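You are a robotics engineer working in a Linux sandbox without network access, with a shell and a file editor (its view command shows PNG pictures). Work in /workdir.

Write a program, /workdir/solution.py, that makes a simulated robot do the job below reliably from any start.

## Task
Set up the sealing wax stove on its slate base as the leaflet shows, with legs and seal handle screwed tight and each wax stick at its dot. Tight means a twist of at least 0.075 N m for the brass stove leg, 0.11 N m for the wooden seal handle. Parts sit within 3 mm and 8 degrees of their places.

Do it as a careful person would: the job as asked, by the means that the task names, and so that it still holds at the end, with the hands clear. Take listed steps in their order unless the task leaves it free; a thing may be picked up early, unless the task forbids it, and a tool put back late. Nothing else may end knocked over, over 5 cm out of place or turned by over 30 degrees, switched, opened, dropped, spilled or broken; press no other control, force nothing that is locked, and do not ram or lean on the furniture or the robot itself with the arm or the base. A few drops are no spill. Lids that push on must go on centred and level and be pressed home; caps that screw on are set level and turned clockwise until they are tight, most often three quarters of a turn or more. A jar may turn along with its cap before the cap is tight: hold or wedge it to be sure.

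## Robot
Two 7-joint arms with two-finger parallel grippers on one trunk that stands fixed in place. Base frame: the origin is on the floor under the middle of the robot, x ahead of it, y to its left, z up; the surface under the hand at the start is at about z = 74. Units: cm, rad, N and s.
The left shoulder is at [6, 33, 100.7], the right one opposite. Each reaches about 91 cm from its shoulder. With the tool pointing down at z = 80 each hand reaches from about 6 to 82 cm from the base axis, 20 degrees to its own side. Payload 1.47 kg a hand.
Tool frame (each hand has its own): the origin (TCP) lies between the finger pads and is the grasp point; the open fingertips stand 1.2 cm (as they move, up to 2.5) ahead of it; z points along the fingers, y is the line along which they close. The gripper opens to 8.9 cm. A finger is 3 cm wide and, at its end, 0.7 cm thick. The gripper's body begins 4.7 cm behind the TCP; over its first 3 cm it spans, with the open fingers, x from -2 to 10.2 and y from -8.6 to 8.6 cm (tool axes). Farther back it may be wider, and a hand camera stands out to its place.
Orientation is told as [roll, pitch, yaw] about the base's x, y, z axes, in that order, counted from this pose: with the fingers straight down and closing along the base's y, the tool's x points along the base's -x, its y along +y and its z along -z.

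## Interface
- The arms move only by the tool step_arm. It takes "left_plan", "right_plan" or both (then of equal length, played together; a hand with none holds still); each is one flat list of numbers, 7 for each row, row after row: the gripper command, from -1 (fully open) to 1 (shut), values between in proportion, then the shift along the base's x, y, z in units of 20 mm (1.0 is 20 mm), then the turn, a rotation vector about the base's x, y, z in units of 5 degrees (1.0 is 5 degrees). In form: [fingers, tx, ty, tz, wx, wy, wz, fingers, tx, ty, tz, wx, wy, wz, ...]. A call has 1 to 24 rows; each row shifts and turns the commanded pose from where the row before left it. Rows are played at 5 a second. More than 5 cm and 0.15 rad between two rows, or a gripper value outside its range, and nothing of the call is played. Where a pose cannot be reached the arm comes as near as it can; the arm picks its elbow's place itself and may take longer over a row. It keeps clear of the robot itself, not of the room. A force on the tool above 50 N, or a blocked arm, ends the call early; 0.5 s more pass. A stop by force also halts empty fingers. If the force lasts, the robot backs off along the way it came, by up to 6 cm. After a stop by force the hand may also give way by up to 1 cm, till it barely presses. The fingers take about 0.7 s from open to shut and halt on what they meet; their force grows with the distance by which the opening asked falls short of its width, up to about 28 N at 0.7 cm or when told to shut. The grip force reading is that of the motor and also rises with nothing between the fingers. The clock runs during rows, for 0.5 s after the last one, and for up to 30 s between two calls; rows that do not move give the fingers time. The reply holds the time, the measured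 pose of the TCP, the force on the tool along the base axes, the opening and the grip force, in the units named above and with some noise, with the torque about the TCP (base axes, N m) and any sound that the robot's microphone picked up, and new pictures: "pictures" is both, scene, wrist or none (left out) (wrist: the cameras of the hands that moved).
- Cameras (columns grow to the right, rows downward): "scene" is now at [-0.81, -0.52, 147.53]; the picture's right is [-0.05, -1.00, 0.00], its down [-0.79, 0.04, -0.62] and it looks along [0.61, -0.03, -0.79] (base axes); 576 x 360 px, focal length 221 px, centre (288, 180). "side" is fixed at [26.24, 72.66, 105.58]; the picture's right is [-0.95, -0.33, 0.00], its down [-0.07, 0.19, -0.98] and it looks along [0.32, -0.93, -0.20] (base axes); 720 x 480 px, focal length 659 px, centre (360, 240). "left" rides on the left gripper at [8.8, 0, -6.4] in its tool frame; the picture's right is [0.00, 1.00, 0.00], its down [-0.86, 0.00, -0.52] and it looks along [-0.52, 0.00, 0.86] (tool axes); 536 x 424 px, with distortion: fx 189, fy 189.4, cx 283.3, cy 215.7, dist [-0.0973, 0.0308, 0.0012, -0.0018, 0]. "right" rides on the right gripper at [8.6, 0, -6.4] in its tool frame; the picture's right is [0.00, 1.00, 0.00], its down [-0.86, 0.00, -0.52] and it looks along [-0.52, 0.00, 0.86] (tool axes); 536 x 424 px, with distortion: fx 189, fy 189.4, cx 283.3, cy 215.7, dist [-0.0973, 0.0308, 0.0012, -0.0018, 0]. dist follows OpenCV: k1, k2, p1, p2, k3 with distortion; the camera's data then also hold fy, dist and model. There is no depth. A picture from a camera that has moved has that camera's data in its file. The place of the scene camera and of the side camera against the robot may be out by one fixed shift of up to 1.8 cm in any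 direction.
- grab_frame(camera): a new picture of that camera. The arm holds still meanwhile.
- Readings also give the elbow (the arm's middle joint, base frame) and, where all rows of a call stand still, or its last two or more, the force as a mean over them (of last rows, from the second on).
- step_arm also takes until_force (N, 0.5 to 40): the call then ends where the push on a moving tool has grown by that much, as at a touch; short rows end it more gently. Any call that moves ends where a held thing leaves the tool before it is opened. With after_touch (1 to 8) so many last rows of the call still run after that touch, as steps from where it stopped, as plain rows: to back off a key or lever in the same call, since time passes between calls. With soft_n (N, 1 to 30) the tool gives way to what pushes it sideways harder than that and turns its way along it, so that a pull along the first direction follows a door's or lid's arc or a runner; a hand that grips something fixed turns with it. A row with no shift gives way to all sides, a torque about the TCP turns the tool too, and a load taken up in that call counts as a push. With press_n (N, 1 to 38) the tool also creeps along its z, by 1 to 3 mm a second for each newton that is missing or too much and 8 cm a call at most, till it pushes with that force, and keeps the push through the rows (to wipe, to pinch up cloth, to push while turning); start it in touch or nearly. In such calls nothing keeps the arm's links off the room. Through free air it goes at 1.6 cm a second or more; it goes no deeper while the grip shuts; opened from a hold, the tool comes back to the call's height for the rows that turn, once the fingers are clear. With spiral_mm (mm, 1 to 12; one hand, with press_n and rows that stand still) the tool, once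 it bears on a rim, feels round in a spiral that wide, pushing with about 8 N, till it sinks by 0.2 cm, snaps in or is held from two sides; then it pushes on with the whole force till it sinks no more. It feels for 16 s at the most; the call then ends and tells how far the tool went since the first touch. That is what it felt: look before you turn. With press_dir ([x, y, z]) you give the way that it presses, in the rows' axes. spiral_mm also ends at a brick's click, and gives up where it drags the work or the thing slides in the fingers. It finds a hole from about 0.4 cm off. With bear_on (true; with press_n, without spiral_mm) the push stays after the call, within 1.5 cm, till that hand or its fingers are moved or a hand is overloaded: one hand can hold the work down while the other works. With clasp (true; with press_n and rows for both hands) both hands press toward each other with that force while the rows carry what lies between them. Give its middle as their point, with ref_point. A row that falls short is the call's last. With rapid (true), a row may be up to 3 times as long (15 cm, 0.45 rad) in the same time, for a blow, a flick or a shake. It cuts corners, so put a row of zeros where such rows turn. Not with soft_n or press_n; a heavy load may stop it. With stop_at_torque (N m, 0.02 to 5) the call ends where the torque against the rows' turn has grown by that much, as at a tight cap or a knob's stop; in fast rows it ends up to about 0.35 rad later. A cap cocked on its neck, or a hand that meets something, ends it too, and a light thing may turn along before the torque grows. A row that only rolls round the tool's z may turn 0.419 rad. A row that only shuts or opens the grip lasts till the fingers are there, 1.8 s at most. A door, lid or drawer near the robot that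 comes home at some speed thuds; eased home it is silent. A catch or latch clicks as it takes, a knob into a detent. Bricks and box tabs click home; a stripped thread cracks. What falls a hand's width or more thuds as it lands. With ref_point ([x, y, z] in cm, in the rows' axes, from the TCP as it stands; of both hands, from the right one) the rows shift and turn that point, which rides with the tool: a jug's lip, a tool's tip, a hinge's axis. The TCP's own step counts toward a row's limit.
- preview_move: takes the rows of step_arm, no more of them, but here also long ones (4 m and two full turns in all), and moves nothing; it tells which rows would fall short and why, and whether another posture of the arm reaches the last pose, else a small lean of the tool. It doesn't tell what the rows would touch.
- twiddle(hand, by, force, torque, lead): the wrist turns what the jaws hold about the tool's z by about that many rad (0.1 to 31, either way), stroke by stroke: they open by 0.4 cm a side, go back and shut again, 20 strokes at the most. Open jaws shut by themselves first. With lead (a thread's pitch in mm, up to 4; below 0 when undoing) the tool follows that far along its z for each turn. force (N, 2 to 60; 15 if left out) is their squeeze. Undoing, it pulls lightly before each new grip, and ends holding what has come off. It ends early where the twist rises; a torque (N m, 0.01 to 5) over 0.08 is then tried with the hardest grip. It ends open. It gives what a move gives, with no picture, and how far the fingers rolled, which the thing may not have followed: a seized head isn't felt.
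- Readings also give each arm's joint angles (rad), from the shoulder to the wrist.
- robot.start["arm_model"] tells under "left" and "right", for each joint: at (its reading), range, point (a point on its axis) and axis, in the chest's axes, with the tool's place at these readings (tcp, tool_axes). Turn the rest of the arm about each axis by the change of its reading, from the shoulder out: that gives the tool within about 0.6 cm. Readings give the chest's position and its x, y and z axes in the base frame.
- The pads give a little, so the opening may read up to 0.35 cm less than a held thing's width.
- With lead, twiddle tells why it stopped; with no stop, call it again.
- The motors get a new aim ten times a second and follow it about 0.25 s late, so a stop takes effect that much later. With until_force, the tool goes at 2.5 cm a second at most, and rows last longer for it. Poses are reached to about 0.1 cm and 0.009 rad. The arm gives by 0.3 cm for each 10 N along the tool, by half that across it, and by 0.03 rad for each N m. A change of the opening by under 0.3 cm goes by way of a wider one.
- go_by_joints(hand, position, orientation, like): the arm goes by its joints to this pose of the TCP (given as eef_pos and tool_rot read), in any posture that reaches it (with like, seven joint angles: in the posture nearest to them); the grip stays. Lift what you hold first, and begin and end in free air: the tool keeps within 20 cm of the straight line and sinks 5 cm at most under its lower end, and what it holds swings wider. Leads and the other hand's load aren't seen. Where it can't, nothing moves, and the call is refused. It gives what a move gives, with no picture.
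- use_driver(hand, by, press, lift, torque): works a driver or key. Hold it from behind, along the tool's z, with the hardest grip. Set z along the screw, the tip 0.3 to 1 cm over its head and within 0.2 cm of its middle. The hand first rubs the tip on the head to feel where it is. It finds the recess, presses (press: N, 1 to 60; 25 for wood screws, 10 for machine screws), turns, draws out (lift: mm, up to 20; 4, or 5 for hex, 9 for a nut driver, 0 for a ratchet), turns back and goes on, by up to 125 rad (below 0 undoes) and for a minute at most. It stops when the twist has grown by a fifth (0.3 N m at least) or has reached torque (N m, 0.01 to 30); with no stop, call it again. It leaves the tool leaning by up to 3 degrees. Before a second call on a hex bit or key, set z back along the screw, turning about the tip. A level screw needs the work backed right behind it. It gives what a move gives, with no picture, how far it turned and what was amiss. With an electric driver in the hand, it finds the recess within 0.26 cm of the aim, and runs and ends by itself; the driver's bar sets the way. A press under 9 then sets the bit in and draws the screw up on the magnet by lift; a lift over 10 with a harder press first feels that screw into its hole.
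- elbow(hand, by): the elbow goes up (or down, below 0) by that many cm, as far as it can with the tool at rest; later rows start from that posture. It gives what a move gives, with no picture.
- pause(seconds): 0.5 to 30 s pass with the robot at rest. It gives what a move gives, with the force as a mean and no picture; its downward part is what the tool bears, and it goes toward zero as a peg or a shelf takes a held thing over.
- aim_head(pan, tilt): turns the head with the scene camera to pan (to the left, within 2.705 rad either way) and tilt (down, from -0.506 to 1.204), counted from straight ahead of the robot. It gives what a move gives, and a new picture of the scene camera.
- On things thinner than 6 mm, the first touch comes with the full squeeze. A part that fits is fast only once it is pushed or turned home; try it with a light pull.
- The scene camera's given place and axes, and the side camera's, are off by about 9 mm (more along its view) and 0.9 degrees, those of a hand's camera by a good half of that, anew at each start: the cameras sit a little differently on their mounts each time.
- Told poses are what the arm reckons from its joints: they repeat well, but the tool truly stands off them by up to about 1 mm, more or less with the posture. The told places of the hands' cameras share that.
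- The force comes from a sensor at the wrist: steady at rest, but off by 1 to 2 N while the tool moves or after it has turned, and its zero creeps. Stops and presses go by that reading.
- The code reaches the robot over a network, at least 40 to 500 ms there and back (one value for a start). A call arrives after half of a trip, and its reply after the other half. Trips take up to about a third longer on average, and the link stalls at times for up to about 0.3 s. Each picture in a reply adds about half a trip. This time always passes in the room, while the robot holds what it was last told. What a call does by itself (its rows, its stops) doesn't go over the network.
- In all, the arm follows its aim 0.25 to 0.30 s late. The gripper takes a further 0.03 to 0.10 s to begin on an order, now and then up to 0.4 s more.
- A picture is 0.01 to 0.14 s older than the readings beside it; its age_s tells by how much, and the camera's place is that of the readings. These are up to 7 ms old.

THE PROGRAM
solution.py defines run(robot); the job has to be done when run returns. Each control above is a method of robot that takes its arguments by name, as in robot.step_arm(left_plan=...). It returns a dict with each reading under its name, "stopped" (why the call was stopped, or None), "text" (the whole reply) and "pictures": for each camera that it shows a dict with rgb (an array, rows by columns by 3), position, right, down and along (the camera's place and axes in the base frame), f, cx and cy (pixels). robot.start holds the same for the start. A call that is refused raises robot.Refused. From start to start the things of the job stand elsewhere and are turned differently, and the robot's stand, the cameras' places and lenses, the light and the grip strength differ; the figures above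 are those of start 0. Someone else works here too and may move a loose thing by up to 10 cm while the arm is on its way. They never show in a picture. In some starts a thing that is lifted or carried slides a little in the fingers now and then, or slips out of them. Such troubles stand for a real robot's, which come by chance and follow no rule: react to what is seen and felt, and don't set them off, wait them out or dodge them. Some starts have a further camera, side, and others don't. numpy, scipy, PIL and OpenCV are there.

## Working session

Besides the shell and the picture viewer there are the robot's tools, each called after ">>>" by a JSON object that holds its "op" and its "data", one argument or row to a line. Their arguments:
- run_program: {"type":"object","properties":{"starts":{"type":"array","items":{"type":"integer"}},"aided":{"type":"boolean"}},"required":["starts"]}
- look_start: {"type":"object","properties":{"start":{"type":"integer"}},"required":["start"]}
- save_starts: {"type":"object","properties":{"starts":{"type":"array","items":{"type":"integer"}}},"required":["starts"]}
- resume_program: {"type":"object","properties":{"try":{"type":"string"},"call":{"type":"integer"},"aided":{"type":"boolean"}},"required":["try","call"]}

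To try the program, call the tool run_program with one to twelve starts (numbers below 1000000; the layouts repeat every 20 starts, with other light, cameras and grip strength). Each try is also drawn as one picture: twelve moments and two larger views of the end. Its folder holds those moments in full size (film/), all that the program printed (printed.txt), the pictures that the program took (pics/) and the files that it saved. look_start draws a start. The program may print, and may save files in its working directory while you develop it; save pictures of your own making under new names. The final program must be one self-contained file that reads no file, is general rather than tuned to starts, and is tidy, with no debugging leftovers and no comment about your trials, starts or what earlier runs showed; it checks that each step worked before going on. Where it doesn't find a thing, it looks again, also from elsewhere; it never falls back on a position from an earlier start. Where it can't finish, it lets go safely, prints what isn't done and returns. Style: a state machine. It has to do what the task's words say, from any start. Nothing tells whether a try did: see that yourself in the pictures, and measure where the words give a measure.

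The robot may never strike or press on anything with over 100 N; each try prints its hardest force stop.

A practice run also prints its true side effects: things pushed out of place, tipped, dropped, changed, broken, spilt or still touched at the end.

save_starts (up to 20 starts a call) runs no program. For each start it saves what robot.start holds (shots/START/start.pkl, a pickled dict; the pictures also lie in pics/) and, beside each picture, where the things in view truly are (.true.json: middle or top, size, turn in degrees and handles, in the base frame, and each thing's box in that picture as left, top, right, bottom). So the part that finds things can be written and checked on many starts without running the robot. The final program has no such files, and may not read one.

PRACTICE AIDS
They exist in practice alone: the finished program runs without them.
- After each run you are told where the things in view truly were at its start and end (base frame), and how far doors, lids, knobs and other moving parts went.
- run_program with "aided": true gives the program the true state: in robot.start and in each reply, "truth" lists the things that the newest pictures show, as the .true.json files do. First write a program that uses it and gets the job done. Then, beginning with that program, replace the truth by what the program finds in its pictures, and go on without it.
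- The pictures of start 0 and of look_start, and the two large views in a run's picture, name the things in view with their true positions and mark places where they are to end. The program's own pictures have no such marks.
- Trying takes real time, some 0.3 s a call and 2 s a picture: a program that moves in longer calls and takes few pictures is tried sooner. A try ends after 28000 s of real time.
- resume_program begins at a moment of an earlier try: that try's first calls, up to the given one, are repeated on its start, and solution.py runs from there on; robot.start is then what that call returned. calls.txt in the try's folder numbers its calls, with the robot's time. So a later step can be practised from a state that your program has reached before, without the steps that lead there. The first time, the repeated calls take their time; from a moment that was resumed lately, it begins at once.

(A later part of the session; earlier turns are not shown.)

```bash
cd /workdir && cat src/50_arm.py src/60_scene.py src/70_planner.py
```

```text
# ---------------------------------------------------------------- the arms

class Chain:
    """An arm's kinematics."""

    def __init__(self, start, hand):
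        model, axes = start["arm_model"][hand], np.array(start["chest axes"])
        chest = np.array(start["chest position"])
        self.at, self.limits = np.array(model["at"]), np.array(model["range"])
        self.points = np.array(model["point"]) @ axes + chest
        self.axes = np.array(model["axis"]) @ axes
        self.tool = frame(np.array(model["tcp"]) @ axes + chest,
                          Rotation.from_matrix((np.array(model["tool_axes"]) @ axes).T).as_rotvec())
        self.shoulder, self.sense = self.points[0], np.sign(self.axes[6] @ self.tool[:3, 2])
        self.span = norm(self.points[3] - self.points[1]) + norm(self.points[5] - self.points[3])
        crank = apply(inv(self.tool), self.points[5])
        self.crank, self.drop = norm(crank[:2]), -crank[2]

    def forward(self, joints):
        pose, points, axes = np.eye(4), [], []
        for point, axis, angle in zip(self.points, self.axes, joints - self.at):
            points.append(apply(pose, point))
            axes.append(pose[:3, :3] @ axis)
            step = frame(turn=axis * angle)
            step[:3, 3] = point - apply(step, point)
            pose = pose @ step
        return pose @ self.tool, np.array(points), np.array(axes)

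    def bearing(self, point):
        return np.arctan2(point[1] - self.shoulder[1], point[0] - self.shoulder[0])

    def shoulder_from(self, poses):
        return np.einsum("...i,...ij->j...", self.shoulder - poses[..., :3, 3], poses[..., :3, :3])

    def slack(self, poses):
        """How far the arm is from being stretched straight at these tool poses."""
        x, y, z = self.shoulder_from(poses)
        return self.span - np.hypot(np.hypot(x, y) - self.crank, z + self.drop)

    def twist(self, poses):
        """About how far the last joint is turned round the tool's z, with the elbow up."""
        x, y, _ = self.shoulder_from(poses)
        return np.arctan2(y, -x)

    def posture(self, pose):
        """Joint angles that reach the pose with the elbow up, or None."""
        joints = np.array([self.bearing(apply(pose, (0, 0, -self.drop))) * self.axes[0, 2], 0.1, 0, 2, 0, 1,
                           self.twist(pose) * self.sense])
        free = [0, 1, 3, 4, 5, 6]
        for _ in range(30):
            now, points, axes = self.forward(joints)
            error = np.r_[(pose[:3, 3] - now[:3, 3]) / 30, turn_between(now, pose)]
            if norm(error) < 1e-3:
                inside = (joints > self.limits[:, 0] + 0.1) & (joints < self.limits[:, 1] - 0.1)
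                return joints if inside.all() and abs(joints[4]) < 2 else None
            slope = np.c_[np.cross(axes, now[:3, 3] - points) / 30, axes].T[:, free]
            step = np.linalg.solve(slope.T @ slope + 1e-4 * np.eye(6), slope.T @ error)
            joints[free] += step * min(1, 0.5 / abs(step).max())
        return None


class Arm:
    """One arm: its readings, its camera and its moves."""

    def __init__(self, robot, hand):
        self.robot, self.hand, self.reply = robot, hand, robot.start
        self.side = 1 if hand == "left" else -1
        self.chain = Chain(robot.start, hand)
        self.mount, self.offset = np.eye(4), np.zeros(3)
        self.grip = -1.0
        self.lag = np.eye(4)  # from the measured pose to the commanded one

    def read(self, name):
        return np.array(self.reply[f"{self.hand}_{name}"], float)

    @property
    def pose(self):
        turn = Rotation.from_euler("xyz", self.read("tool_rot")).as_rotvec()
        return frame(self.read("eef_pos") + self.offset, turn) @ TOOL_DOWN

    @property
    def aim(self):
        return self.pose @ self.lag

    @aim.setter
    def aim(self, pose):
        self.lag = inv(self.pose) @ pose

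    @property
    def width(self):
        return float(self.read("gripper_width"))

    def call(self, control, **arguments):
        try:
            self.reply = getattr(self.robot, control)(**arguments)
        except self.robot.Refused as refusal:
            raise Setback(f"{control} was refused: {refusal}") from refusal
        self.aim = self.pose
        return self.reply["stopped"] or ""

    def follow(self, poses, **options):
        """Goes through the poses; tells why it was stopped, if it was."""
        for first in range(0, len(poses), 24):
            batch = poses[first:first + 24]
            rows = [np.r_[self.grip, (b[:3, 3] - a[:3, 3]) / 2, turn_between(a, b) / (5 * DEG)]
                    for a, b in zip([self.aim] + batch, batch)]
            stopped = self.call("step_arm", **{f"{self.hand}_plan": np.ravel(rows).tolist()}, **options)
            if stopped:
                return stopped
            if "press_n" not in options and "now the measured one" not in self.reply["text"]:
                self.aim = batch[-1]
        return ""

    def go(self, poses):
        """Goes through the poses in free air."""
        stopped = self.follow(poses)
        if stopped:
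            raise Setback(stopped)
        if norm(self.pose[:3, 3] - poses[-1][:3, 3]) > 1.5 or norm(turn_between(self.pose, poses[-1])) > 0.1:
            raise Setback(f"the {self.hand} hand fell short")

    def move(self, pose, stride=3.0):
        self.go(line(self.aim, pose, stride))

    def settle(self, pose):
        """Goes to a pose as exactly as the joints allow."""
        self.move(pose, 1.5)
        if norm(pose[:2, 3] - self.pose[:2, 3]) > 0.11:
            self.aim = nudged(self.aim, 0.6 * (self.pose[:3, 3] - pose[:3, 3]))
            self.move(pose)

    def feel(self, way, stride=0.15, force=3):
        """Shifts the tool slowly till it meets something; tells whether it did."""
        start = self.aim
        stopped = self.follow(line(start, nudged(start, way), stride), until_force=force)
        if stopped and "as was asked" not in stopped:
            raise Setback(stopped)
        if stopped:
            self.aim = nudged(start, way * (way @ (self.pose - start)[:3, 3]) / (way @ way))
        return bool(stopped)

    def spiral(self, millimetres):
        self.follow([self.aim] * 2, press_n=6, spiral_mm=millimetres)

    def spread(self, width):
        """Sets the opening for the moves to come."""
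        self.grip = float(np.clip(1 - 2 * width / FULL_WIDTH, -1, 1))

    def fingers(self, width):
        self.spread(width)
        self.follow([self.aim] * 2)

    def swing_to(self, pose, joints):
        """Goes to a pose by the joints; tells whether the robot agreed to."""
        angles = Rotation.from_matrix((pose @ TOOL_DOWN)[:3, :3]).as_euler("xyz")
        try:
            stopped = self.call("go_by_joints", hand=self.hand, position=(pose[:3, 3] - self.offset).tolist(),
                                orientation=angles.tolist(), like=joints.tolist())
        except Setback:
            return False
        if stopped:
            raise Setback(stopped)
        self.aim = pose
        return True

    def twiddle(self, by, **options):
        """Turns what is between the fingers; tells how far, and whether the twist rose to the torque."""
        self.call("twiddle", hand=self.hand, by=by, force=20, **options)
        self.spread(self.width)
        return abs(float(self.reply["fingers rolled"])), "rose to the torque" in self.reply["text"]

    def in_reach(self, pose):
        inward = -yaw(self.chain.bearing(pose[:3, 3]))[:3, 0]
        return nudged(pose, 1.1 * inward * max(0, 0.8 - self.chain.slack(pose)))

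    def ways_to(self, pose, bows):
        """Rows of poses to a goal, bowed toward the robot; the wrist turns the way round that its range allows."""
        joints = self.chain.posture(self.in_reach(pose))
        if joints is None:
            raise Setback(f"the {self.hand} arm cannot reach {pose[:3, 3].round()}")
        spin = ((joints[6] - self.read("joint angles")[6]) * self.chain.sense
                - self.chain.bearing(pose[:3, 3]) + self.chain.bearing(self.aim[:3, 3]))
        straight = [self.aim] + line(self.aim, pose, 2, spin)
        bulge = np.sin(np.linspace(0, PI, len(straight)))
        return [[nudged(each, (-bow * part, 0, 0)) for each, part in zip(straight, bulge)] for bow in bows]

    def pointing(self, point, height, twist, lean=0.0, back=0.0):
        """A tool pose over a point, leaning toward the shoulder as far as reaching it needs."""
        for angle in np.arange(lean, 50 * DEG, 5 * DEG):
            pose = (frame(point) @ yaw(self.chain.bearing(point)) @ pitch(-angle) @ shift(z=height / np.cos(angle))
                    @ yaw(PI - twist) @ TOOL_DOWN @ shift(back))
            if self.chain.slack(pose) > 2:
                break
        return pose


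def line(a, b, stride, spin=0.0):
    """Poses from a to b; the turn about the tool's z goes the way round that is nearest to spin."""
    lean = swing(a[:3, 2], b[:3, 2])
    twist = spin + wrap(turn_between(nudged(a, turn=lean), b) @ b[:3, 2] - spin)
    way = b[:3, 3] - a[:3, 3]
    count = int(max(norm(way) / stride, np.hypot(twist, norm(lean)) / 0.14)) + 1
    return [nudged(a, way * t, lean * t) @ yaw(twist * t) for t in np.arange(1, count + 1) / count]


def through(start, poses, stride=4.0):
    return [pose for a, b in zip([start] + poses, poses) for pose in line(a, b, stride)]


# ---------------------------------------------------------------- what is known of the table

TABLE_HEIGHT = 74  # roughly; the calibration measures it
GOOD_FIT, ROUGH_FIT = 0.55, 0.35
GROUNDED = (0, 0, 60, 3000, 3000, 0)


def rim(shape, size):
    return shape.cloud[(abs(shape.cloud[:, :2]) > size[:2] / 2 - 0.01).any(1)]


def laid_flat(kind, pose):
    """The pose turned to the nearest way in which the part can stand or lie."""
    ups = np.array([(rest @ turn)[2, :3] for rest in kind.rests for turn in kind.turns]) @ pose[:3, :3].T
    return nudged(pose, turn=swing(ups[ups[:, 2].argmax()], UP), about=apply(pose, kind.shape.middle))


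class Scene:
    RIMS = rim(BOARD, BOARD_SIZE), rim(SLATE, SLATE_SIZE)

    def __init__(self, board):
        self.board, self.slate = board, board @ SLATE_ON_BOARD
        self.marks = slate_marks([])
        self.parts = []

    def ground(self, points):
        """The height of the table, the board or the slate under each point."""
        height = np.full(np.shape(points)[:-1], self.board[2, 3] - BOARD_SIZE[2])
        for pose, size in ((self.board, BOARD_SIZE), (self.slate, SLATE_SIZE)):
            height[within(points, pose, size)] = pose[2, 3]
        return height

    def things(self, but=None):
        """Points on all that stands on the board, the slate and the table."""
        return np.concatenate([apply(self.board, BOARD_FITTINGS.cloud), apply(self.slate, SLATE_FITTINGS.cloud)]
                              + [apply(part.pose, part.kind.shape.cloud) for part in self.parts
                                 if part is not but and not part.lost])

    def obstacles(self, but=None):
        return np.concatenate([self.things(but), apply(self.board, LEAFLET.cloud)])

    def rims(self):
        return np.concatenate([apply(self.board, self.RIMS[0]), apply(self.slate, self.RIMS[1])])

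    def safe_height(self, but=None):
        return self.things(but)[:, 2].max() + 1.5

    def screen(self, views, target, but=None, more=np.zeros((0, 3))):
        cloud = np.concatenate([self.things(but), apply(self.slate, SLATE.cloud), more])
        for view in views:
            view.screen(cloud, target)

    def free_spots(self, part, roomy=8):
        """Places on the board with room round them, the best first."""
        spots = apply(self.board, grid(np.arange(-8, 9, 1.0), np.arange(-27, 28, 1.0), [0]).reshape(-1, 3))
        crowd = np.concatenate([self.things(part), apply(self.slate, SLATE.cloud)])
        room = cKDTree(crowd[:, :2]).query(spots[:, :2])[0]
        chosen = []
        for spot in spots[np.argsort(0.1 * norm(spots - part.middle, axis=1) - np.minimum(room, roomy))[:400]]:
            if all(norm(spot - other) > 7 for other in chosen):
                chosen.append(spot)
        return chosen[:4]

    def track_slate(self, views):
        """Follows the slate, which lies loose, with all that is on it."""
        for view in views:
            view.screen(self.things(), self.slate[:3, 3])
        pose, share = fit_slate(self.slate, views, self.marks)
        if share < GOOD_FIT:
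            pose, share = fit_slate(find_slate(views, self.slate, 12, 42 * DEG)[1], views, self.marks)
            if share < GOOD_FIT + 0.1:
                return
        for part in self.parts:
            if part.done:
                part.pose = pose @ inv(self.slate) @ part.pose
        self.slate = pose

    def rested(self, kind, pose):
        """The pose as it would be with the part lying flat, and with it leaning over an edge."""
        shape, middle = kind.shape, apply(pose, kind.shape.middle)
        flat = laid_flat(kind, pose)
        points = apply(flat, shape.cloud)
        drops = np.unique(self.ground(points)) - points[:, 2].min()
        poses = [nudged(flat, UP * drops[abs(drops).argmin()])]
        for axis in self.board[:3, :2].T if len(drops) > 1 else []:
            leant = [nudged(flat, turn=axis * angle, about=middle) for angle in np.arange(-45, 46, 1.5) * DEG]
            clouds = [apply(each, shape.cloud) for each in leant]
            lifts = [(self.ground(cloud) - cloud[:, 2]).max() for cloud in clouds]
            lowest = int(np.argmin(lifts))
            if 1 < abs(lowest - len(lifts) // 2) < len(lifts) // 2:
                poses.append(nudged(leant[lowest], UP * lifts[lowest]))
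        return [each for each in poses if abs(apply(each, shape.middle)[2] - middle[2]) < 0.6]

    def refine(self, part, pose, views):
        """The best fit near a pose, and its score; one that rests on the ground is preferred."""
        shape, fits = part.kind.shape, []
        self.screen(views, pose[:3, 3], part)
        free = fit(shape, fit(shape, pose, views, GROUNDED, reaches=(7, 6, 4)), views, reaches=(6, 4, 3, 2, 2))
        starts = [free] + [pose] * bool(norm(turn_between(pose, free)) > 8 * DEG)
        for rested in (each for start in starts for each in self.rested(part.kind, start)):
            rested = fit(shape, rested, views, GROUNDED, reaches=(4, 3, 2, 2))
            fits.append((quality(shape, rested, views), rested))
        fits.append((quality(shape, free, views), free))
        return max(fits, key=lambda entry: entry[0] - 0.12 * (entry[1] is free))

    def taken(self, part, pose):
        """Whether another thing is known to be there."""
        others = [apply(self.slate, SLATE_FITTINGS.cloud[SLATE_FITTINGS.cloud[:, 2] > 1.1])]
        others += [apply(each.pose, each.kind.shape.cloud) for each in self.parts if each is not part and not each.lost]
        gaps = cKDTree(np.concatenate(others)).query(apply(pose, part.kind.shape.cloud), distance_upper_bound=1)[0]
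        return np.mean(gaps < 0.3) > 0.4

    def search(self, part, views, centre, radius, least=GOOD_FIT):
        """Looks for a part round a point; tells whether it was found."""
        spots = grid(np.arange(-22, 30, 0.25), np.arange(-55, 55, 0.25), [0])[:, :, 0]
        ground = apply(self.board, spots)
        ground[..., 2] = self.ground(ground)
        under_leaflet = (spots[..., 0] > LEAFLET.cloud[:, 0].min()) & (abs(spots[..., 1]) < LEAFLET.cloud[:, 1].max())
        allowed = ~under_leaflet & (norm((ground - centre)[..., :2], axis=-1) < radius)
        guesses = [pose for colour, pose in candidates(part.kind, views, ground, allowed)
                   if colour > 0.15 and not self.taken(part, pose)]
        found = []
        for guess in guesses[:6] + [part.pose] * (not part.lost):
            score, pose = self.refine(part, guess, views)
            colour = best_shift(part.kind.shape, pose, views, np.zeros((1, 1, 3)))[0]
            if score > least and colour > 0.2 and not self.taken(part, pose):
                found.append((score + 0.3 * colour - 0.08 * (tilt(pose) > 50 * DEG), pose))
        if found:
            part.pose, part.lost = max(found, key=lambda entry: entry[0])[1], False
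        return bool(found)

    def track(self, part, views):
        """Checks that every view shows the part where it was, and refines its pose."""
        score, pose = self.refine(part, part.pose, views)
        outlines = [Silhouette(part.kind.shape, pose, view).outline() for view in views]
        doubted = any(len(outline.points) > 40 and edge_share([outline]) < 0.4 for outline in outlines)
        if score < GOOD_FIT + 0.1 or doubted or self.taken(part, pose):
            return False
        part.pose, part.lost = pose, False
        return True

    def seated(self, part, views):
        """Whether the views show the part in its place, or on its thread and ready to be screwed down."""
        kind, seat = part.kind, self.slate @ part.seat
        rise = kind.proud if kind.torque and not part.done else 0
        self.screen(views, seat[:3, 3], part)
        level = fit(kind.shape, nudged(seat, UP * rise / 2), views, ties=(5, 5, 5, 3000, 3000, 30), reaches=(4, 3, 2, 2))
        free = fit(kind.shape, level, views)
        score, miss = quality(kind.shape, level, views), level[:3, 3] - seat[:3, 3]
        askew = tilt(free) > 6 * DEG and quality(kind.shape, free, views) > score + 0.06
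        if score < GOOD_FIT - 0.1 or askew or norm(miss[:2]) > 0.28 or not -0.25 < miss[2] < rise + 0.2:
            return False
        part.pose, part.lost = level, False
        return True


# ---------------------------------------------------------------- choosing a grasp

Plan = namedtuple("Plan", "cost arm grasp width opening goal")  # the grasp is the tool's pose in the part's frame
LEANS = np.r_[np.arange(-180, 180, 15), -22, -8, 8, 22] * DEG
SIDESTEPS = (0, -0.5, 0.5, -0.75, 0.75, -1.0, 1.0, -1.2, 1.2)
LETTING_GO = 0.7
HIGHEST_COST = 8.0


def grasps(grip, screwed):
    """All grasps of one kind with their costs: deep, central and square ones are cheap."""
    options = np.array(list(itertools.product(LEANS, SIDESTEPS, grip.depths)))
    offsets = np.array([pitch(lean) @ shift(side, 0, depth - fingertip(grip.width)) for lean, side, depth in options])
    lean, side, depth = abs(options.T)
    costs = 0.5 * side ** 2 + 1.5 * (1 - depth / depth.max()) + 0.5 * lean + screwed * (lean + side > 0)
    pinches = np.array(grip.pinches)
    off_centre = 0.4 * (norm(pinches[:, :2, 3], axis=1) - norm(pinches[0, :2, 3]))
    return (pinches[:, None] @ offsets).reshape(-1, 4, 4), (off_centre[:, None] + costs).ravel()


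def strain(arm, tools):
    """The cost of tool poses for an arm; infinite where it could not rise from them."""
    raised = tools.copy()
    raised[..., 2, 3] += 6
    slack, twist = arm.chain.slack(raised), abs(arm.chain.twist(tools))
    slant = np.arccos(np.clip(-tools[..., 2, 2], -1, 1))
    costs = 0.2 * np.maximum(0, 3 - slack) + np.maximum(0, twist - 2.4) + 1.5 * slant ** 2
    return np.where((slack > 0.8) & (twist < 2.85) & (slant < 66 * DEG), costs, np.inf)


class Room:
    """Judges the room that the hand has near a place while its fingers go from one opening to another."""

    def __init__(self, scene, part, place, width, opening):
        self.scene = scene
        self.rims, things = (cloud[norm(cloud - place, axis=1) < reach]
                             for cloud, reach in ((scene.rims(), 12), (scene.obstacles(part), 26)))
        self.cloud = np.concatenate([things, self.rims - 0.45 * UP])
        self.boxes = np.concatenate([gripper_boxes(width)[:2], gripper_boxes(opening)])
        self.corners = box_corners(self.boxes)
        self.margins = np.where(self.corners[:, 2] > 0, 0.09, 0.6)

    def cost(self, tool, least=0.08):
        corners = apply(tool, self.corners)
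        if ((corners[:, 2] - self.scene.ground(corners) < self.margins).any()
                or clearance(tool, self.boxes[:6], self.rims) < least):
            return np.inf
        gap = clearance(tool, self.boxes[:6], self.cloud)
        if gap > least:
            gap = min(gap, clearance(tool, self.boxes[6:], self.cloud))
        return 5 * max(0, 0.6 - gap) if gap > least else np.inf


def plan_move(scene, part, grip, arms, goals):
    """The cheapest way to take a part from where it lies to one of the goal poses, or None.

    arms maps each arm to the cost of using it.
    """
    kind, goals = part.kind, np.array(goals)
    holds, hold_costs = grasps(grip, kind.torque > 0)
    openings = [(min(grip.width + extra, FULL_WIDTH), cost) for extra, cost in ((1.4, 0), (0.6, 0.6))]
    pick_rooms = [Room(scene, part, part.middle, grip.width, opening) for opening, _ in openings]
    goal_room = Room(scene, part, goals[0, :3, 3], grip.width, grip.width + LETTING_GO)
    nearly_shut = gripper_boxes(grip.width + 0.3)
    best = Plan(HIGHEST_COST, *[None] * 5)
    for arm, arm_cost in arms.items():
        picks = part.pose @ holds
        twists = arm.chain.twist(picks)
        costs = arm_cost + hold_costs + strain(arm, picks) + 0.04 * abs(twists - arm.chain.twist(arm.pose))
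        tips = box_corners(nearly_shut[:2]) @ picks[:, :3, :3].transpose(0, 2, 1) + picks[:, None, :3, 3]
        usable = np.flatnonzero(np.isfinite(costs) & (tips[..., 2] > scene.ground(tips)).all(1))
        puts = goals @ holds[usable, None]
        totals = costs[usable, None] + strain(arm, puts) + 0.12 * abs(arm.chain.twist(puts) - twists[usable, None])
        for row in np.argsort(totals.min(1)):
            grasp, pick = holds[usable[row]], picks[usable[row]]
            if totals[row].min() >= best.cost:
                break
            if clearance(grasp, nearly_shut[:2], kind.shape.cloud) < 0.1 or clearance(grasp, nearly_shut, kind.shape.corners) < 0.1:
                continue
            cramp, opening = min((room.cost(pick) + cost, width) for room, (width, cost) in zip(pick_rooms, openings))
            if totals[row].min() + cramp >= best.cost or arm.chain.posture(pick) is None:
                continue
            for column in np.argsort(totals[row]):
                if totals[row, column] + cramp >= best.cost:
                    break
                cost = totals[row, column] + cramp + goal_room.cost(puts[row, column])
                if cost < best.cost and arm.chain.posture(puts[row, column]) is not None:
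                    best = Plan(cost, arm, grasp, grip.width, opening, goals[column])
    return best if best.arm else None


def standing_on(spot, shape, attitude):
    """The pose in which a shape, turned as given, touches the ground with its middle over a spot."""
    turned = frame(-attitude[:3, 3]) @ attitude
    return frame(spot - np.r_[apply(turned, shape.middle)[:2], apply(turned, shape.corners)[:, 2].min()]) @ turned


def plan_aside(scene, part, arms):
    """A move to a free spot from which the part is easier to take: upright if possible, else on the way there."""
    stages = [spun(24)]
    if tilt(part.pose) > 110 * DEG:
        for angle in (125 * DEG, 90 * DEG):
            tipped = [nudged(part.pose, turn=turn[:3, 0] * angle) for turn in spun(24)]
            stages.append([pose for pose in tipped if tilt(pose) < 100 * DEG])
    stages.append(sorted(spun(24, part.pose), key=lambda pose: pose[0, 2])[:9])
    for attitudes, spot, grip in itertools.product(filter(len, stages), scene.free_spots(part), part.kind.grips):
        plan = plan_move(scene, part, grip, arms, [standing_on(spot, part.kind.shape, each) for each in attitudes])
        if plan:
            return plan
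    return None
```

```bash
cd /workdir && head -c 29000 src/80_job.py
```

```text
# ---------------------------------------------------------------- getting about and looking

class Worker:
    """Both arms at the table; one of them works while the other waits at its side."""

    def __init__(self, robot):
        self.robot = robot
        self.arms = [Arm(robot, "right"), Arm(robot, "left")]
        self.arm = None
        self.scene = None
        self.held = self.grasp = self.hold_width = None

    def other(self):
        return next(arm for arm in self.arms if arm is not self.arm)

    def use(self, arm):
        if self.arm not in (None, arm):
            self.park(self.arm)
        self.arm = arm

    def arms_for(self, point):
        """The arms that may work at a point, each with the cost of choosing it."""
        across = point[1] - self.scene.board[1, 3]
        return {arm: 0.4 * (arm is not self.arm) + 0.08 * max(0, -arm.side * across)
                for arm in self.arms if arm.side * across > -15}

    def park(self, arm):
        self.travel(arm, shift(30, self.scene.board[1, 3] + arm.side * 39, self.scene.board[2, 3] + 26)
                    @ yaw(PI) @ TOOL_DOWN)

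    def raised(self, arm, pose):
        """The pose lifted till the hand clears all on the table, and drawn in to stay in reach."""
        lowest = apply(pose, box_corners(gripper_boxes(2)))[:, 2].min()
        return arm.in_reach(nudged(pose, UP * max(0, self.scene.safe_height(self.held) - lowest)))

    def travel(self, arm, goal):
        """Takes an empty hand up, across and down to a pose."""
        start, end = self.raised(arm, arm.aim), self.raised(arm, goal)
        if norm(start[:3, 3] - arm.aim[:3, 3]) > 0.5:
            arm.move(start)
        ways, joints = arm.ways_to(end, (0, 4, 8, 12)), arm.chain.posture(end)
        cloud, boxes = self.scene.obstacles(self.held), gripper_boxes(arm.width)
        cloud = cloud[cloud[:, 2] > self.scene.slate[2, 3] + 3]

        def room(poses):
            return min([0.9] + [clearance(pose, boxes, cloud) for pose in poses[1:-1]])

        swung = [arm.chain.forward(each)[0] for each in np.linspace(arm.read("joint angles"), joints, 20)]
        if room(swung) < 0.9 or not arm.swing_to(end, joints):
            arm.go(through(arm.aim, max(([self.raised(arm, pose) for pose in way] for way in ways), key=room)[1:]))
        if norm(goal[:3, 3] - end[:3, 3]) > 0.1:
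            arm.move(goal, 2.5)

    def carry_to(self, goal, margin=2.0):
        """Takes the held part to a pose, no higher than need be, and checks the hold on the way."""
        arm, scene = self.arm, self.scene
        load = apply(inv(self.grasp), self.held.kind.shape.corners)
        boxes = np.concatenate([gripper_boxes(arm.width), [[load.min(0) - margin + 1, load.max(0) + margin - 1]]])
        corners, cloud = box_corners(boxes), np.concatenate([scene.obstacles(self.held), scene.rims()])

        def lift(pose):
            points = apply(pose, corners)
            height = max(0, (scene.ground(points) + 1 - points[:, 2]).max())
            while height < 14 and clearance(nudged(pose, UP * height), boxes, cloud) < 1:
                height += 1
            return height

        def lifted(way):
            heights = maximum_filter1d([pose[2, 3] + lift(pose) for pose in way], 3)
            return [arm.in_reach(nudged(pose, UP * (height - pose[2, 3]))) for pose, height in zip(way, heights)]

        ways = [lifted(way) for way in arm.ways_to(goal, (0, 4, 8))]
        way = ways[np.argmin([np.mean(each, axis=0)[2, 3] + 0.5 * number for number, each in enumerate(ways)])]
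        for leg in [way[:1]] + [way[first:first + 5] for first in range(1, len(way), 5)] + [[goal]]:
            arm.go(through(arm.aim, leg, 2.5))
            self.check_hold()

    def check_hold(self):
        if abs(self.arm.width - self.hold_width) > 0.3:
            raise Setback(f"the {self.held.kind.name} has slipped in the fingers")

    def look(self, arm):
        view = View(self.robot.grab_frame(camera=arm.hand)["pictures"][arm.hand], arm.mount, arm.offset)
        boxes = gripper_boxes(arm.width)[:11]
        if self.held and arm is self.arm:
            boxes[:6, 0, 0] = 0.5  # a held part covers the far halves of the fingers
        for box in boxes:
            view.hide(apply(arm.pose, box_points(box, 3)))
        view.classify(self.scene.board, self.scene.slate)
        return view

    def look_from(self, arm, poses):
        self.use(arm)
        views = []
        for pose in poses:
            self.travel(arm, self.raised(arm, pose))
            if arm.width < FULL_WIDTH - 1:
                arm.fingers(FULL_WIDTH)
            views.append(self.look(arm))
        return views

    def overview(self, arm, round_number):
        """Views from high over an arm's half of the board; each round takes them from somewhere else."""
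        x, spread, twist = [(-1, 0, 0), (-6, 6, 0.7), (3, -3, -0.7)][round_number % 3]
        return self.look_from(arm, [arm.pointing(apply(self.scene.board, (x, arm.side * (y + spread), 0)), 24, twist)
                                    for y in (27, 8)])

    def close_views(self, part, point):
        """Two views of a point from sides where nothing stands in the way; they differ from try to try."""
        arms = self.arms_for(point)
        arm, cloud = min(arms, key=arms.get), self.scene.obstacles(part)
        tree, twists = cKDTree(cloud), np.linspace(-2.5, 2.5, 11)
        height = max(self.scene.safe_height() + 2.6 - point[2], 9)
        poses, costs = [], []
        for twist in twists:
            for extra in (0, 4, 8):
                pose = self.raised(arm, arm.pointing(point, height + extra, twist, back=0.6 * height - 5))
                cramped = clearance(pose, gripper_boxes(FULL_WIDTH), cloud) < 1.2 or arm.chain.posture(pose) is None
                if not cramped:
                    break
            sight = np.linspace(point, apply(pose, LENS), 20)[2:]
            poses.append(pose)
            costs.append(100 * cramped + 0.1 * extra + 0.3 * np.sum(tree.query(sight)[0] < 1.2))
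        wanted = wrap(arm.chain.twist(arm.pose) + 2.0 * (part.tries % 3 == 2))
        pairs = [pair for pair in itertools.permutations(range(len(twists)), 2) if 3 <= abs(pair[0] - pair[1]) <= 4]
        pair = min(pairs, key=lambda p: costs[p[0]] + costs[p[1]] + 0.15 * abs(twists[p[0]] - wanted)
                   + 0.05 * abs(twists[p[1]]) - 0.1 * abs(p[0] - p[1]))
        if max(costs[index] for index in pair) >= 100:
            raise Setback(f"there is no room to look at the {part.kind.name}")
        return self.look_from(arm, [poses[index] for index in pair])

    def side_view(self, point):
        """A view by the other hand of what the working hand holds, or None where it has no room."""
        helper, holder = self.other(), self.arm.pose
        hand = apply(holder, np.concatenate([box_points(box, 9) for box in gripper_boxes(self.arm.width)]))
        things = self.scene.obstacles(self.held)
        tree, choices = cKDTree(things), []
        for side, distance in itertools.product(np.arange(60, 181, 15) * DEG, (27, 31)):
            toward = yaw(helper.side * side + PI)
            eye = point - distance * (toward @ pitch(24 * DEG))[:3, 0]
            pose = frame(eye) @ toward @ pitch(-35 * DEG) @ TOOL_DOWN @ frame(-LENS)
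            if (helper.chain.slack(pose) > 2 and helper.chain.posture(pose) is not None
                    and clearance(pose, gripper_boxes(FULL_WIDTH), np.concatenate([hand, things])) > 2.9):
                hidden = np.sum(tree.query(np.linspace(point, eye, 30)[3:])[0] < 1)
                choices.append((abs(abs(toward[:3, 0] @ holder[:3, 1]) - 0.75) + 0.02 * distance + 0.1 * hidden
                                + 0.3 * abs(side - PI / 2), pose))
        if not choices:
            return None
        pose = min(choices, key=lambda choice: choice[0])[1]
        outside = nudged(pose, (0, helper.side * 8, 3))
        self.travel(helper, outside)
        helper.spread(FULL_WIDTH)
        helper.follow(line(helper.aim, pose, 3))
        view = self.look(helper)
        helper.move(outside)
        self.park(helper)
        self.scene.screen([view], point, self.held, hand)
        return view


# ---------------------------------------------------------------- the state machine

MOST_TRIES = 10
THREAD_TURN = 18  # from where a thread takes to where it is tight


class Job(Worker):
    """Each state is a method that returns the next state, or None at the end."""

    def __init__(self, robot):
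        super().__init__(robot)
        self.part = self.plan = self.views = self.side_up = None
        self.aside = False
        self.surveys = self.reviews = self.misses = self.setbacks = 0

    def find_table(self):
        for arm in self.arms:
            arm.move(nudged(arm.pose, UP * max(0, TABLE_HEIGHT + 27 - arm.pose[2, 3])))
            pose = shift(30, arm.side * 42, TABLE_HEIGHT + 29) @ yaw(PI) @ TOOL_DOWN
            arm.swing_to(pose, arm.chain.posture(pose))
        for pan, tip in ((0, 0.95), (-0.3, 0.85), (0.3, 1.05)):
            view = View(self.robot.aim_head(pan=pan, tilt=tip)["pictures"]["scene"])
            score, board = find_board([view], shift(52, 0, TABLE_HEIGHT + BOARD_SIZE[2]), 30, 30 * DEG)
            if score > 0.5:
                self.scene = Scene(board)
                return self.calibrate_cameras
        raise Setback("the board is not to be seen")

    def calibrate_cameras(self):
        scene, self.views = self.scene, []
        for arm in self.arms:
            arm.mount, arm.offset = np.eye(4), np.zeros(3)
            views = self.overview(arm, self.setbacks)
            views += self.look_from(arm, [arm.pointing(scene.slate[:3, 3], 14, twist, lean * DEG)
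                                          for twist, lean in ((-1.9, 0), (0, 25), (1.9, 0))])
            board = scene.board if scene.parts else find_board(views, scene.board, 8, 6 * DEG)[1]
            slate = find_slate(views, board @ SLATE_ON_BOARD, 12, 42 * DEG)[1]
            for view in views:
                view.classify(board, slate)
            arm.mount, board, slate = calibrate(views, board, slate, slate_marks([]))
            colours = max(itertools.permutations(STICK_KINDS), key=lambda order: quality(slate_marks(order), slate, views))
            scene.marks = slate_marks(colours)
            if fit_slate(slate, views, scene.marks)[1] < 0.7:
                raise Setback(f"the {arm.hand} camera does not show the slate clearly")
            if arm is self.arms[0]:
                scene.board, scene.slate, scene.parts = board, slate, leaflet_steps(colours)
            arm.offset = scene.slate[:3, 3] - slate[:3, 3]
            for view in views[:2]:
                view.pose = nudged(view.pose, arm.offset)
                self.views.append(view)
        return self.find_parts

    def survey(self):
        self.surveys += 1
        self.views = [view for arm in (self.arm, self.other()) for view in self.overview(arm, self.surveys)]
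        return self.find_parts

    def find_parts(self):
        scene = self.scene
        loose = [part for part in scene.parts if not part.done]
        for part in loose:
            part.lost = part.lost or not scene.track(part, self.views)
        for part in sorted(loose, key=lambda each: (each.kind.stuff == "brass", each.kind is SEAL_KIND)):
            if part.lost:
                scene.search(part, self.views, scene.board[:3, 3], np.inf, ROUGH_FIT)
        return self.next_step

    def next_step(self):
        self.part = next((part for part in self.scene.parts if not part.done), None)
        return self.locate if self.part else self.review

    def locate(self):
        """Looks closely where the part was last; it may be there, in its seat, or gone."""
        scene, part = self.scene, self.part
        part.tries += 1
        if part.tries > MOST_TRIES:
            return self.finish
        if part.pose is None:
            return self.survey
        point = part.middle
        self.views = self.close_views(part, point)
        if norm(point - apply(scene.slate @ part.seat, part.kind.shape.middle)) < 4:
            scene.track_slate(self.views)
            if scene.seated(part, self.views):
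                part.done = not part.kind.torque
                return self.next_step if part.done else self.regrip
            if part.turned > 3 and scene.track(part, self.views) and norm(part.middle - point) < 0.6:
                return self.regrip
        for other in scene.parts:
            if other is not part and not (other.done or other.lost) and self.in_sight(other, point):
                if not scene.track(other, self.views):
                    scene.search(other, self.views, other.middle, 13)
        if not (scene.search(part, self.views, point, 3) or scene.search(part, self.views, point, 14)):
            part.lost = True
            print(f"The {part.kind.name} is not where it was; looking over the table.")
            return self.survey
        return self.pick if norm((part.middle - point)[:2]) < 4 else self.locate

    def in_sight(self, part, point):
        pixels = [view.project(apply(part.pose, part.kind.shape.corners))[None] for view in self.views]
        return norm(part.middle - point) < 13 and all(sample(view.free, at).all() for view, at in zip(self.views, pixels))

    def pick(self):
        scene, part, kind = self.scene, self.part, self.part.kind
        arms = self.arms_for(part.middle)
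        seats = [scene.slate @ part.seat @ shift(z=kind.proud) @ turn for turn in kind.turns]
        plan = plan_move(scene, part, kind.grips[0], arms, seats)
        self.aside = plan is None or tilt(part.pose) > 50 * DEG and kind is not SPOON_KIND
        self.plan = plan = plan_aside(scene, part, arms) if self.aside else plan
        if plan is None:
            raise Setback(f"there is no room to take hold of the {kind.name}")
        arm = plan.arm
        self.use(arm)
        above = part.pose @ plan.grasp @ shift(z=-self.standoff(plan.grasp))
        self.travel(arm, self.raised(arm, above))
        arm.spread(plan.opening)
        arm.move(above, 2)
        if not scene.track(part, self.views + [self.look(arm)]):
            print(f"The {kind.name} has moved.")
            return self.locate
        target = part.pose @ plan.grasp
        arm.settle(target @ shift(z=-self.standoff(plan.grasp)))
        if arm.feel(target[:3, 3] - arm.aim[:3, 3], stride=0.35, force=4):
            if norm(arm.pose[:3, 3] - target[:3, 3]) > 0.45:
                raise Setback(f"the fingers met something on the way to the {kind.name}")
            arm.move(arm.pose @ shift(z=fingertip(plan.opening) - fingertip(plan.width) - 0.06))
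        arm.fingers(0)
        if abs(arm.width - plan.width) > 0.3:
            arm.fingers(plan.opening)
            raise Setback(f"the fingers missed the {kind.name}")
        error = apply(inv(target), arm.pose[:3, 3])
        self.held, self.grasp, self.hold_width = part, plan.grasp @ shift(error[0], 0, error[2]), arm.width
        self.misses, self.side_up = 0, laid_flat(kind, part.pose)[2, :3]
        stuck = arm.feel(UP * 2, stride=0.5, force=9)
        if stuck or abs(arm.width - plan.width) > 0.3:
            arm.feel(target[:3, 3] - arm.aim[:3, 3])
            self.let_go()
            part.pose = target @ inv(plan.grasp)
            raise Setback(f"the {kind.name} did not come up with the fingers")
        return self.set_aside if self.aside else self.carry

    def standoff(self, grasp):
        """How far the hand has to draw back for its fingertips to clear the part."""
        points = apply(inv(grasp), self.part.kind.shape.cloud)
        return fingertip(2) + 0.8 - points[abs(points[:, 0]) < 2, 2].min()

    def seat_pose(self, height):
        """The tool's pose with the part this far over its seat, in the turn that was planned."""
        seats = [self.scene.slate @ self.part.seat @ turn for turn in self.part.kind.turns]
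        return min(seats, key=lambda seat: norm(turn_between(seat, self.plan.goal))) @ shift(z=height) @ self.grasp

    def measure_hold(self, thoroughly):
        """Finds how the part sits in the fingers; the other hand helps where it has slid."""
        self.check_hold()
        scene, part, shape, tool = self.scene, self.part, self.part.kind.shape, self.arm.pose
        part.pose = tool @ inv(self.grasp)
        views = [self.look(self.arm)]
        scene.track_slate(views)
        scene.screen(views, part.middle, part)
        seen = fit(shape, part.pose, views, (20, 20, 1000, 3000, 3000, 20), tool[:3, :3])
        sagged = fit(shape, part.pose, views, (300, 20, 5, 3000, 3000, 20), tool[:3, :3])
        slide = max(norm(apply(pose, shape.middle) - part.middle) for pose in (seen, sagged))
        if thoroughly or slide > 0.18 or quality(shape, seen, views) < GOOD_FIT:
            views += filter(None, [self.side_view(part.middle)])
            self.check_hold()
            pads = apply(tool, (0, 0, 2))
            guesses = [nudged(part.pose, -UP * drop, tool[:3, 1] * angle * DEG, pads)
                       for drop, angle in itertools.product((0, 0.5), (0, -12, 12))]
            fits = [fit(shape, guess, views, (3, 30, 3, 1000, 10, 20), tool[:3, :3]) for guess in guesses]
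            seen = max(fits, key=lambda pose: quality(shape, pose, views) - 0.3 * norm(turn_between(pose, part.pose)))
        if quality(shape, seen, views) > GOOD_FIT - 0.1:
            part.pose, self.grasp = seen, inv(seen) @ tool

    def carry(self):
        self.carry_to(self.seat_pose(self.part.kind.entry + 1.5))
        return self.seat

    def seat(self):
        arm, kind = self.arm, self.part.kind
        self.measure_hold(thoroughly=self.misses > 0)
        if not np.isfinite(self.cramp(self.seat_pose(kind.proud), lenient=True)):
            print(f"The {kind.name} sits too askew in the fingers.")
            return self.put_down
        arm.settle(self.seat_pose(kind.entry + 0.5))
        if not self.insert():
            self.misses += 1
            print(f"The {kind.name} did not go in.")
            arm.move(self.seat_pose(kind.entry + 1.5), 0.6)
            return self.seat if self.misses < 3 else self.put_down
        self.part.pose = arm.pose @ inv(self.grasp)
        in_line = norm(self.grasp[:2, 3]) < 0.12 and tilt(self.grasp) > PI - 1.5 * DEG
        if kind.torque and in_line:
            self.held = None
            return self.screw
        self.let_go()
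        return self.locate

    def insert(self):
        """Lowers the part till it bears, and feels for the seat if it is on the rim; tells whether it went in."""
        arm, kind = self.arm, self.part.kind
        travel = kind.entry - kind.proud
        for force in (3, 5):
            arm.feel(-UP * (self.height() + 0.4), force=force)
            touch = self.height()
            if touch < kind.proud + 0.4 * travel:
                return True
        for millimetres in (1.5, 3.5):
            arm.spiral(millimetres)
            if self.height() < max(touch - 0.55 * travel, kind.proud + 0.4 * travel):
                return True
        return False

    def height(self):
        """Takes any push off the held part, and tells how high it is over its seat."""
        self.check_hold()
        push = self.arm.read("ft_force")[2]
        if push > 3:
            self.arm.move(nudged(self.arm.pose, UP * GIVE * push))
        return self.arm.pose[2, 3] - self.seat_pose(0)[2, 3]

    def let_go(self):
        arm = self.arm
        self.held.pose, self.held = arm.pose @ inv(self.grasp), None
        arm.fingers(self.plan.width + LETTING_GO)
        arm.move(arm.aim @ shift(z=-self.standoff(self.grasp)), 1)

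    def cramp(self, tool, lenient=False):
        """The cost of letting go of the held part at a tool pose."""
        room = Room(self.scene, self.held, tool[:3, 3], self.hold_width, self.hold_width + LETTING_GO * (not lenient))
        if lenient:
            return room.cost(nudged(tool, UP * 0.4), least=-0.15)
        return room.cost(tool) + strain(self.arm, tool) if self.arm.chain.posture(tool) is not None else np.inf

    def set_aside(self):
        """Stands the part on a free spot, to take hold of it anew."""
        self.carry_to(nudged(self.plan.goal, UP * 2.5) @ self.grasp)
        self.measure_hold(thoroughly=True)
        if not np.isfinite(self.cramp(self.plan.goal @ self.grasp, lenient=True)):
            return self.put_down
        self.arm.move(nudged(self.plan.goal, UP * 1.2) @ self.grasp, 1)
        self.arm.feel(-UP * 2)
        self.let_go()
        return self.locate

    def put_down(self):
        """Lays what the hand holds on a free spot nearby, with the side up that it had when it was taken."""
        arm, part, shape = self.arm, self.held, self.held.kind.shape
        self.hold_width, part.pose = arm.width, arm.pose @ inv(self.grasp)
        level = nudged(part.pose, turn=swing(part.pose[:3, :3] @ self.side_up, UP))
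        tools = [standing_on(spot, shape, yaw(angle * DEG) @ level) @ self.grasp
                 for spot in self.scene.free_spots(part, 4.5) for angle in (0, -40, 40, -80, 80)]
        tool = next((tool for tool in tools if np.isfinite(self.cramp(tool))), tools[0])
        self.carry_to(nudged(tool, UP * 3.2), margin=3)
        arm.feel(-UP * 4.5, stride=0.25)
        self.let_go()
        return self.locate

    def regrip(self):
        """Brings open fingers down round a part that stands on its thread, in line with it."""
        scene, part, kind = self.scene, self.part, self.part.kind
        grip = kind.grips[0]
        self.grasp = grip.pinches[0] @ shift(z=grip.depths[0] - fingertip(grip.width))
        tool = scene.slate @ part.seat @ shift(z=kind.proud) @ self.grasp
        arm = max(self.arms, key=lambda each: min(each.chain.slack(tool), 2) + 0.1 * (each is self.arm))
        self.grasp = self.grasp @ yaw(-arm.chain.twist(tool))
        height = kind.proud + self.standoff(self.grasp)
        self.use(arm)
        self.travel(arm, self.raised(arm, scene.slate @ part.seat @ shift(z=height) @ self.grasp))
        scene.track_slate([self.look(arm)])
        arm.spread(grip.width + 1.2)
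        arm.settle(scene.slate @ part.seat @ shift(z=height) @ self.grasp)
        if arm.feel(-UP * (height - kind.proud), stride=0.35, force=4):
            raise Setback(f"the fingers met something on the way to the {kind.name}")
        return self.screw

    def screw(self):
        """Turns the part down its thread till it is tight; one that binds early is backed off and started anew."""
        arm, part, kind = self.arm, self.part, self.part.kind
        began = part.turned
        for _ in range(6):
            turned, tight = arm.twiddle(THREAD_TURN + 4, torque=kind.torque, lead=kind.lead)
            part.turned += turned
            part.done = tight and (part.turned > THREAD_TURN - 6 or part.backed_off)
            if part.done or arm.width < 0.3 or part.turned > began + THREAD_TURN + 10:
                break
            if tight:
                arm.twiddle(-part.turned - 2, lead=-kind.lead)
                part.turned, part.backed_off = 0.0, True
        arm.fingers(kind.grips[0].width + 1)
        arm.move(nudged(arm.aim, UP * self.standoff(self.grasp)), 1)
        if not part.done:
            raise Setback(f"the {kind.name} has not come tight")
        part.pose = self.scene.slate @ part.seat
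        return self.next_step

    def review(self):
        """Looks over the finished stove; a part that no view shows in its place is taken up again."""
        scene = self.scene
        self.reviews += 1
        doubtful = list(scene.parts)
        for twist in (0, 1.6, -1.6):
            if doubtful:
                point = np.mean([part.middle for part in doubtful], axis=0)
                arm = max(self.arms, key=lambda each: -norm(each.chain.shoulder - point) + 5 * (each is self.arm))
                views = self.look_from(arm, [arm.pointing(point, 13, twist + side, back=3) for side in (-0.8, 0.8)])
                scene.track_slate(views)
                doubtful = [part for part in doubtful if not scene.seated(part, views)]
        for part in doubtful:
            print(f"The {part.kind.name} is not seen in its place.")
            part.done = False
        return self.next_step if doubtful and self.reviews < 3 else self.finish

    def recover(self):
        """Gets the hand into a safe state after a setback, and takes up the work again."""
        if not self.scene or not self.scene.parts or len(self.views or []) < 2:
            return self.find_table
        if self.held and self.arm.width > 0.25:
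            return self.put_down
        if self.held:
            pose = self.arm.pose @ inv(self.grasp)
            below = apply(pose, self.held.kind.shape.middle)
            self.held.pose = standing_on(np.r_[below[:2], self.scene.ground(below[None])], self.held.kind.shape, pose)
            self.held = None
            self.arm.fingers(LETTING_GO)
        return self.next_step

    def finish(self):
        """Lets go of what is still held, takes the hands away and reports."""
        steps = [self.put_down] if self.held else []
        if self.scene:
            steps += [lambda arm=arm: self.park(arm) for arm in self.arms]
        for step in steps:
            try:
                step()
            except Setback as setback:
                print(f"While clearing the hands: {setback}.")
        undone = [part.kind.name for part in self.scene.parts if not part.done] if self.scene else []
        if undone or not self.scene or not self.scene.parts:
            print(f"Not done: {', '.join(undone) or 'the whole stove'}.")
        else:
            print("The stove is set up.")


def run(robot):
    job = Job(robot)
    state = job.find_table
    while state:
        try:
            state = state()
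        except Setback as setback:
            print(f"Setback: {setback}.")
            job.setbacks += 1
            state = job.recover if job.setbacks < 30 else job.finish
```

```bash
cd /workdir && tail -c +29001 src/80_job.py; cat devwrap.py
```

```text
# ======== DEV ONLY
import pickle, time, traceback
np.set_printoptions(precision=2, suppress=True, linewidth=200)
_LOG = []
def dlog(*a): _LOG.append(' '.join(str(x) for x in a))
_print = print
def print(*a): dlog('>>', *a); _print(*a)
class Rec:
    def __init__(s, robot):
        s.r, s.Refused, s.start, s.calls, s.t, s.truth = robot, robot.Refused, robot.start, [], 0, []
        s.note('start', {}, robot.start)
    def note(s, n, kw, r):
        if isinstance(r, dict):
            s.t = r.get('t', s.t); tr = r.get('truth')
            if tr and r.get('pictures'): s.truth = tr['things'] if isinstance(tr, dict) else tr
            extra = [l for l in r['text'].split('\n') if l and not l.startswith(('left_', 'right_', 'chest', 'head', 'truth', 't:', 'taken', 'stops so')) and 'joints allow' not in l and 'as was asked' not in l]
            if extra: dlog('     #%d' % len(s.calls), n, ' / '.join(extra).replace('; the commanded pose is now the measured one', '')[:260])
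            r = {**r, 'pictures': {c: {k: v for k, v in p.items() if k != 'rgb'} for c, p in r['pictures'].items()}}
        s.calls.append((n, kw, r))
    def __getattr__(s, n):
        def f(**kw):
            try: r = getattr(s.r, n)(**kw)
            except s.Refused as e:
                s.note(n, kw, str(e)); dlog('   REFUSED', n, e); raise
            s.note(n, kw, r); return r
        return f
def _terr(job, part):
    key = {'seal': 'brass seal'}.get(part.kind.name, part.kind.name); sh = part.kind.shape
    mid = (sh.corners.max(0) + sh.corners.min(0)) / 2
    b = job.scene.board[:3, 3]; off = b - [round(b[0] - 2.2) + 2.2, round(b[1]), 75.1]
    c = [(apply(part.pose @ tn, mid) - off - t['centre'], t) for t in job.robot.truth if key in t['name'] for tn in part.kind.turns]
    s = f'at {apply(part.pose, mid) - off} tilt {tilt(part.pose) / DEG:.1f}'
    if not c: return s
    e, t = min(c, key=lambda x: norm(x[0]))
    return s + f" err {e} true tilt {t['tilt']}" + ('' if sh.turned else f" dyaw {wrap((np.arctan2(part.pose[1, 0], part.pose[0, 0]) - t['yaw'] * DEG) * len(part.kind.turns)) / len(part.kind.turns) / DEG:.1f}")
def _after(cls, name, fn):
    old = getattr(cls, name)
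    def new(self, *a, **k):
        r = old(self, *a, **k); fn(self, r, *a, **k); return r
    new.__name__ = name; setattr(cls, name, new)
def _state(name):
    old = getattr(Job, name)
    def new(self):
        global _J; _J = self
        dlog(f'[{len(self.robot.calls) - 1}] t={self.robot.t:.0f} cpu={time.process_time():.0f} {name}', self.part.kind.name if self.part else ''); return old(self)
    setattr(Job, name, new)
for _n in 'find_table calibrate_cameras survey locate pick seat set_aside put_down regrip screw review recover finish'.split(): _state(_n)
_after(Job, 'find_parts', lambda j, r: [dlog('   ', p.kind.name, 'LOST' if p.lost else _terr(j, p)) for p in j.scene.parts if not p.done])
_after(Job, 'calibrate_cameras', lambda j, r: dlog('    slate', j.scene.slate[:3, 3], 'offset', j.arms[1].offset))
def _q(p, vs, pose=None): return np.array([quality(p.kind.shape, p.pose if pose is None else pose, [v]) for v in vs])
_after(Scene, 'track', lambda s, r, p, vs: (p is _J.part or not r) and dlog('    track', p.kind.name, r, _q(p, vs), _terr(_J, p)))
_after(Scene, 'search', lambda s, r, p, vs, c, rad, *a: rad < 99 and dlog('    search', p.kind.name, r, _q(p, vs), _terr(_J, p)))
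_after(Scene, 'seated', lambda s, r, p, vs: dlog('    seated', p.kind.name, r, _q(p, vs), 'off seat', p.pose[:3, 3] - (s.slate @ p.seat)[:3, 3], _terr(_J, p)))
_after(Job, 'measure_hold', lambda j, r, **k: dlog('    hold: vs plan', apply(inv(j.grasp), j.part.kind.shape.middle) - apply(inv(j.plan.grasp), j.part.kind.shape.middle), turn_between(inv(j.plan.grasp), inv(j.grasp)) / DEG, _terr(j, j.part), 'slate', j.scene.slate[:3, 3]))
_after(Job, 'side_view', lambda j, r, *a: dlog('    SIDE VIEW', r is not None))
_after(Job, 'insert', lambda j, r: dlog('    sunk', r, [n for n, k, _ in j.robot.calls[-4:] for n in [k.get('until_force')] if n], j.arm.pose[:3, 3] - j.seat_pose(0)[:3, 3], 'F', j.arm.read('ft_force')))
_pm = plan_move
def plan_move(scene, part, grip, arms, goals):
    t = time.time(); p = _pm(scene, part, grip, arms, goals)
    dlog('    plan', p and f'{p.arm.hand} cost {p.cost:.2f} tcp {p.grasp[:3, 3]} lean {180 - tilt(p.grasp) / DEG:.0f} slant {180 - tilt(part.pose @ p.grasp) / DEG:.0f} open {p.opening:.1f} twist {p.arm.chain.twist(part.pose @ p.grasp):.1f}>{p.arm.chain.twist(p.goal @ p.grasp):.1f}', f'{time.time() - t:.1f}s'); return p
_run = run
def run(robot):
    rec = Rec(robot)
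    try: _run(rec)
    except Exception: print(traceback.format_exc()[-900:])
    finally:
        pickle.dump(rec.calls, open('calls.pkl', 'wb')); open('log.txt', 'w').write('\n'.join(_LOG) + '\n')
```

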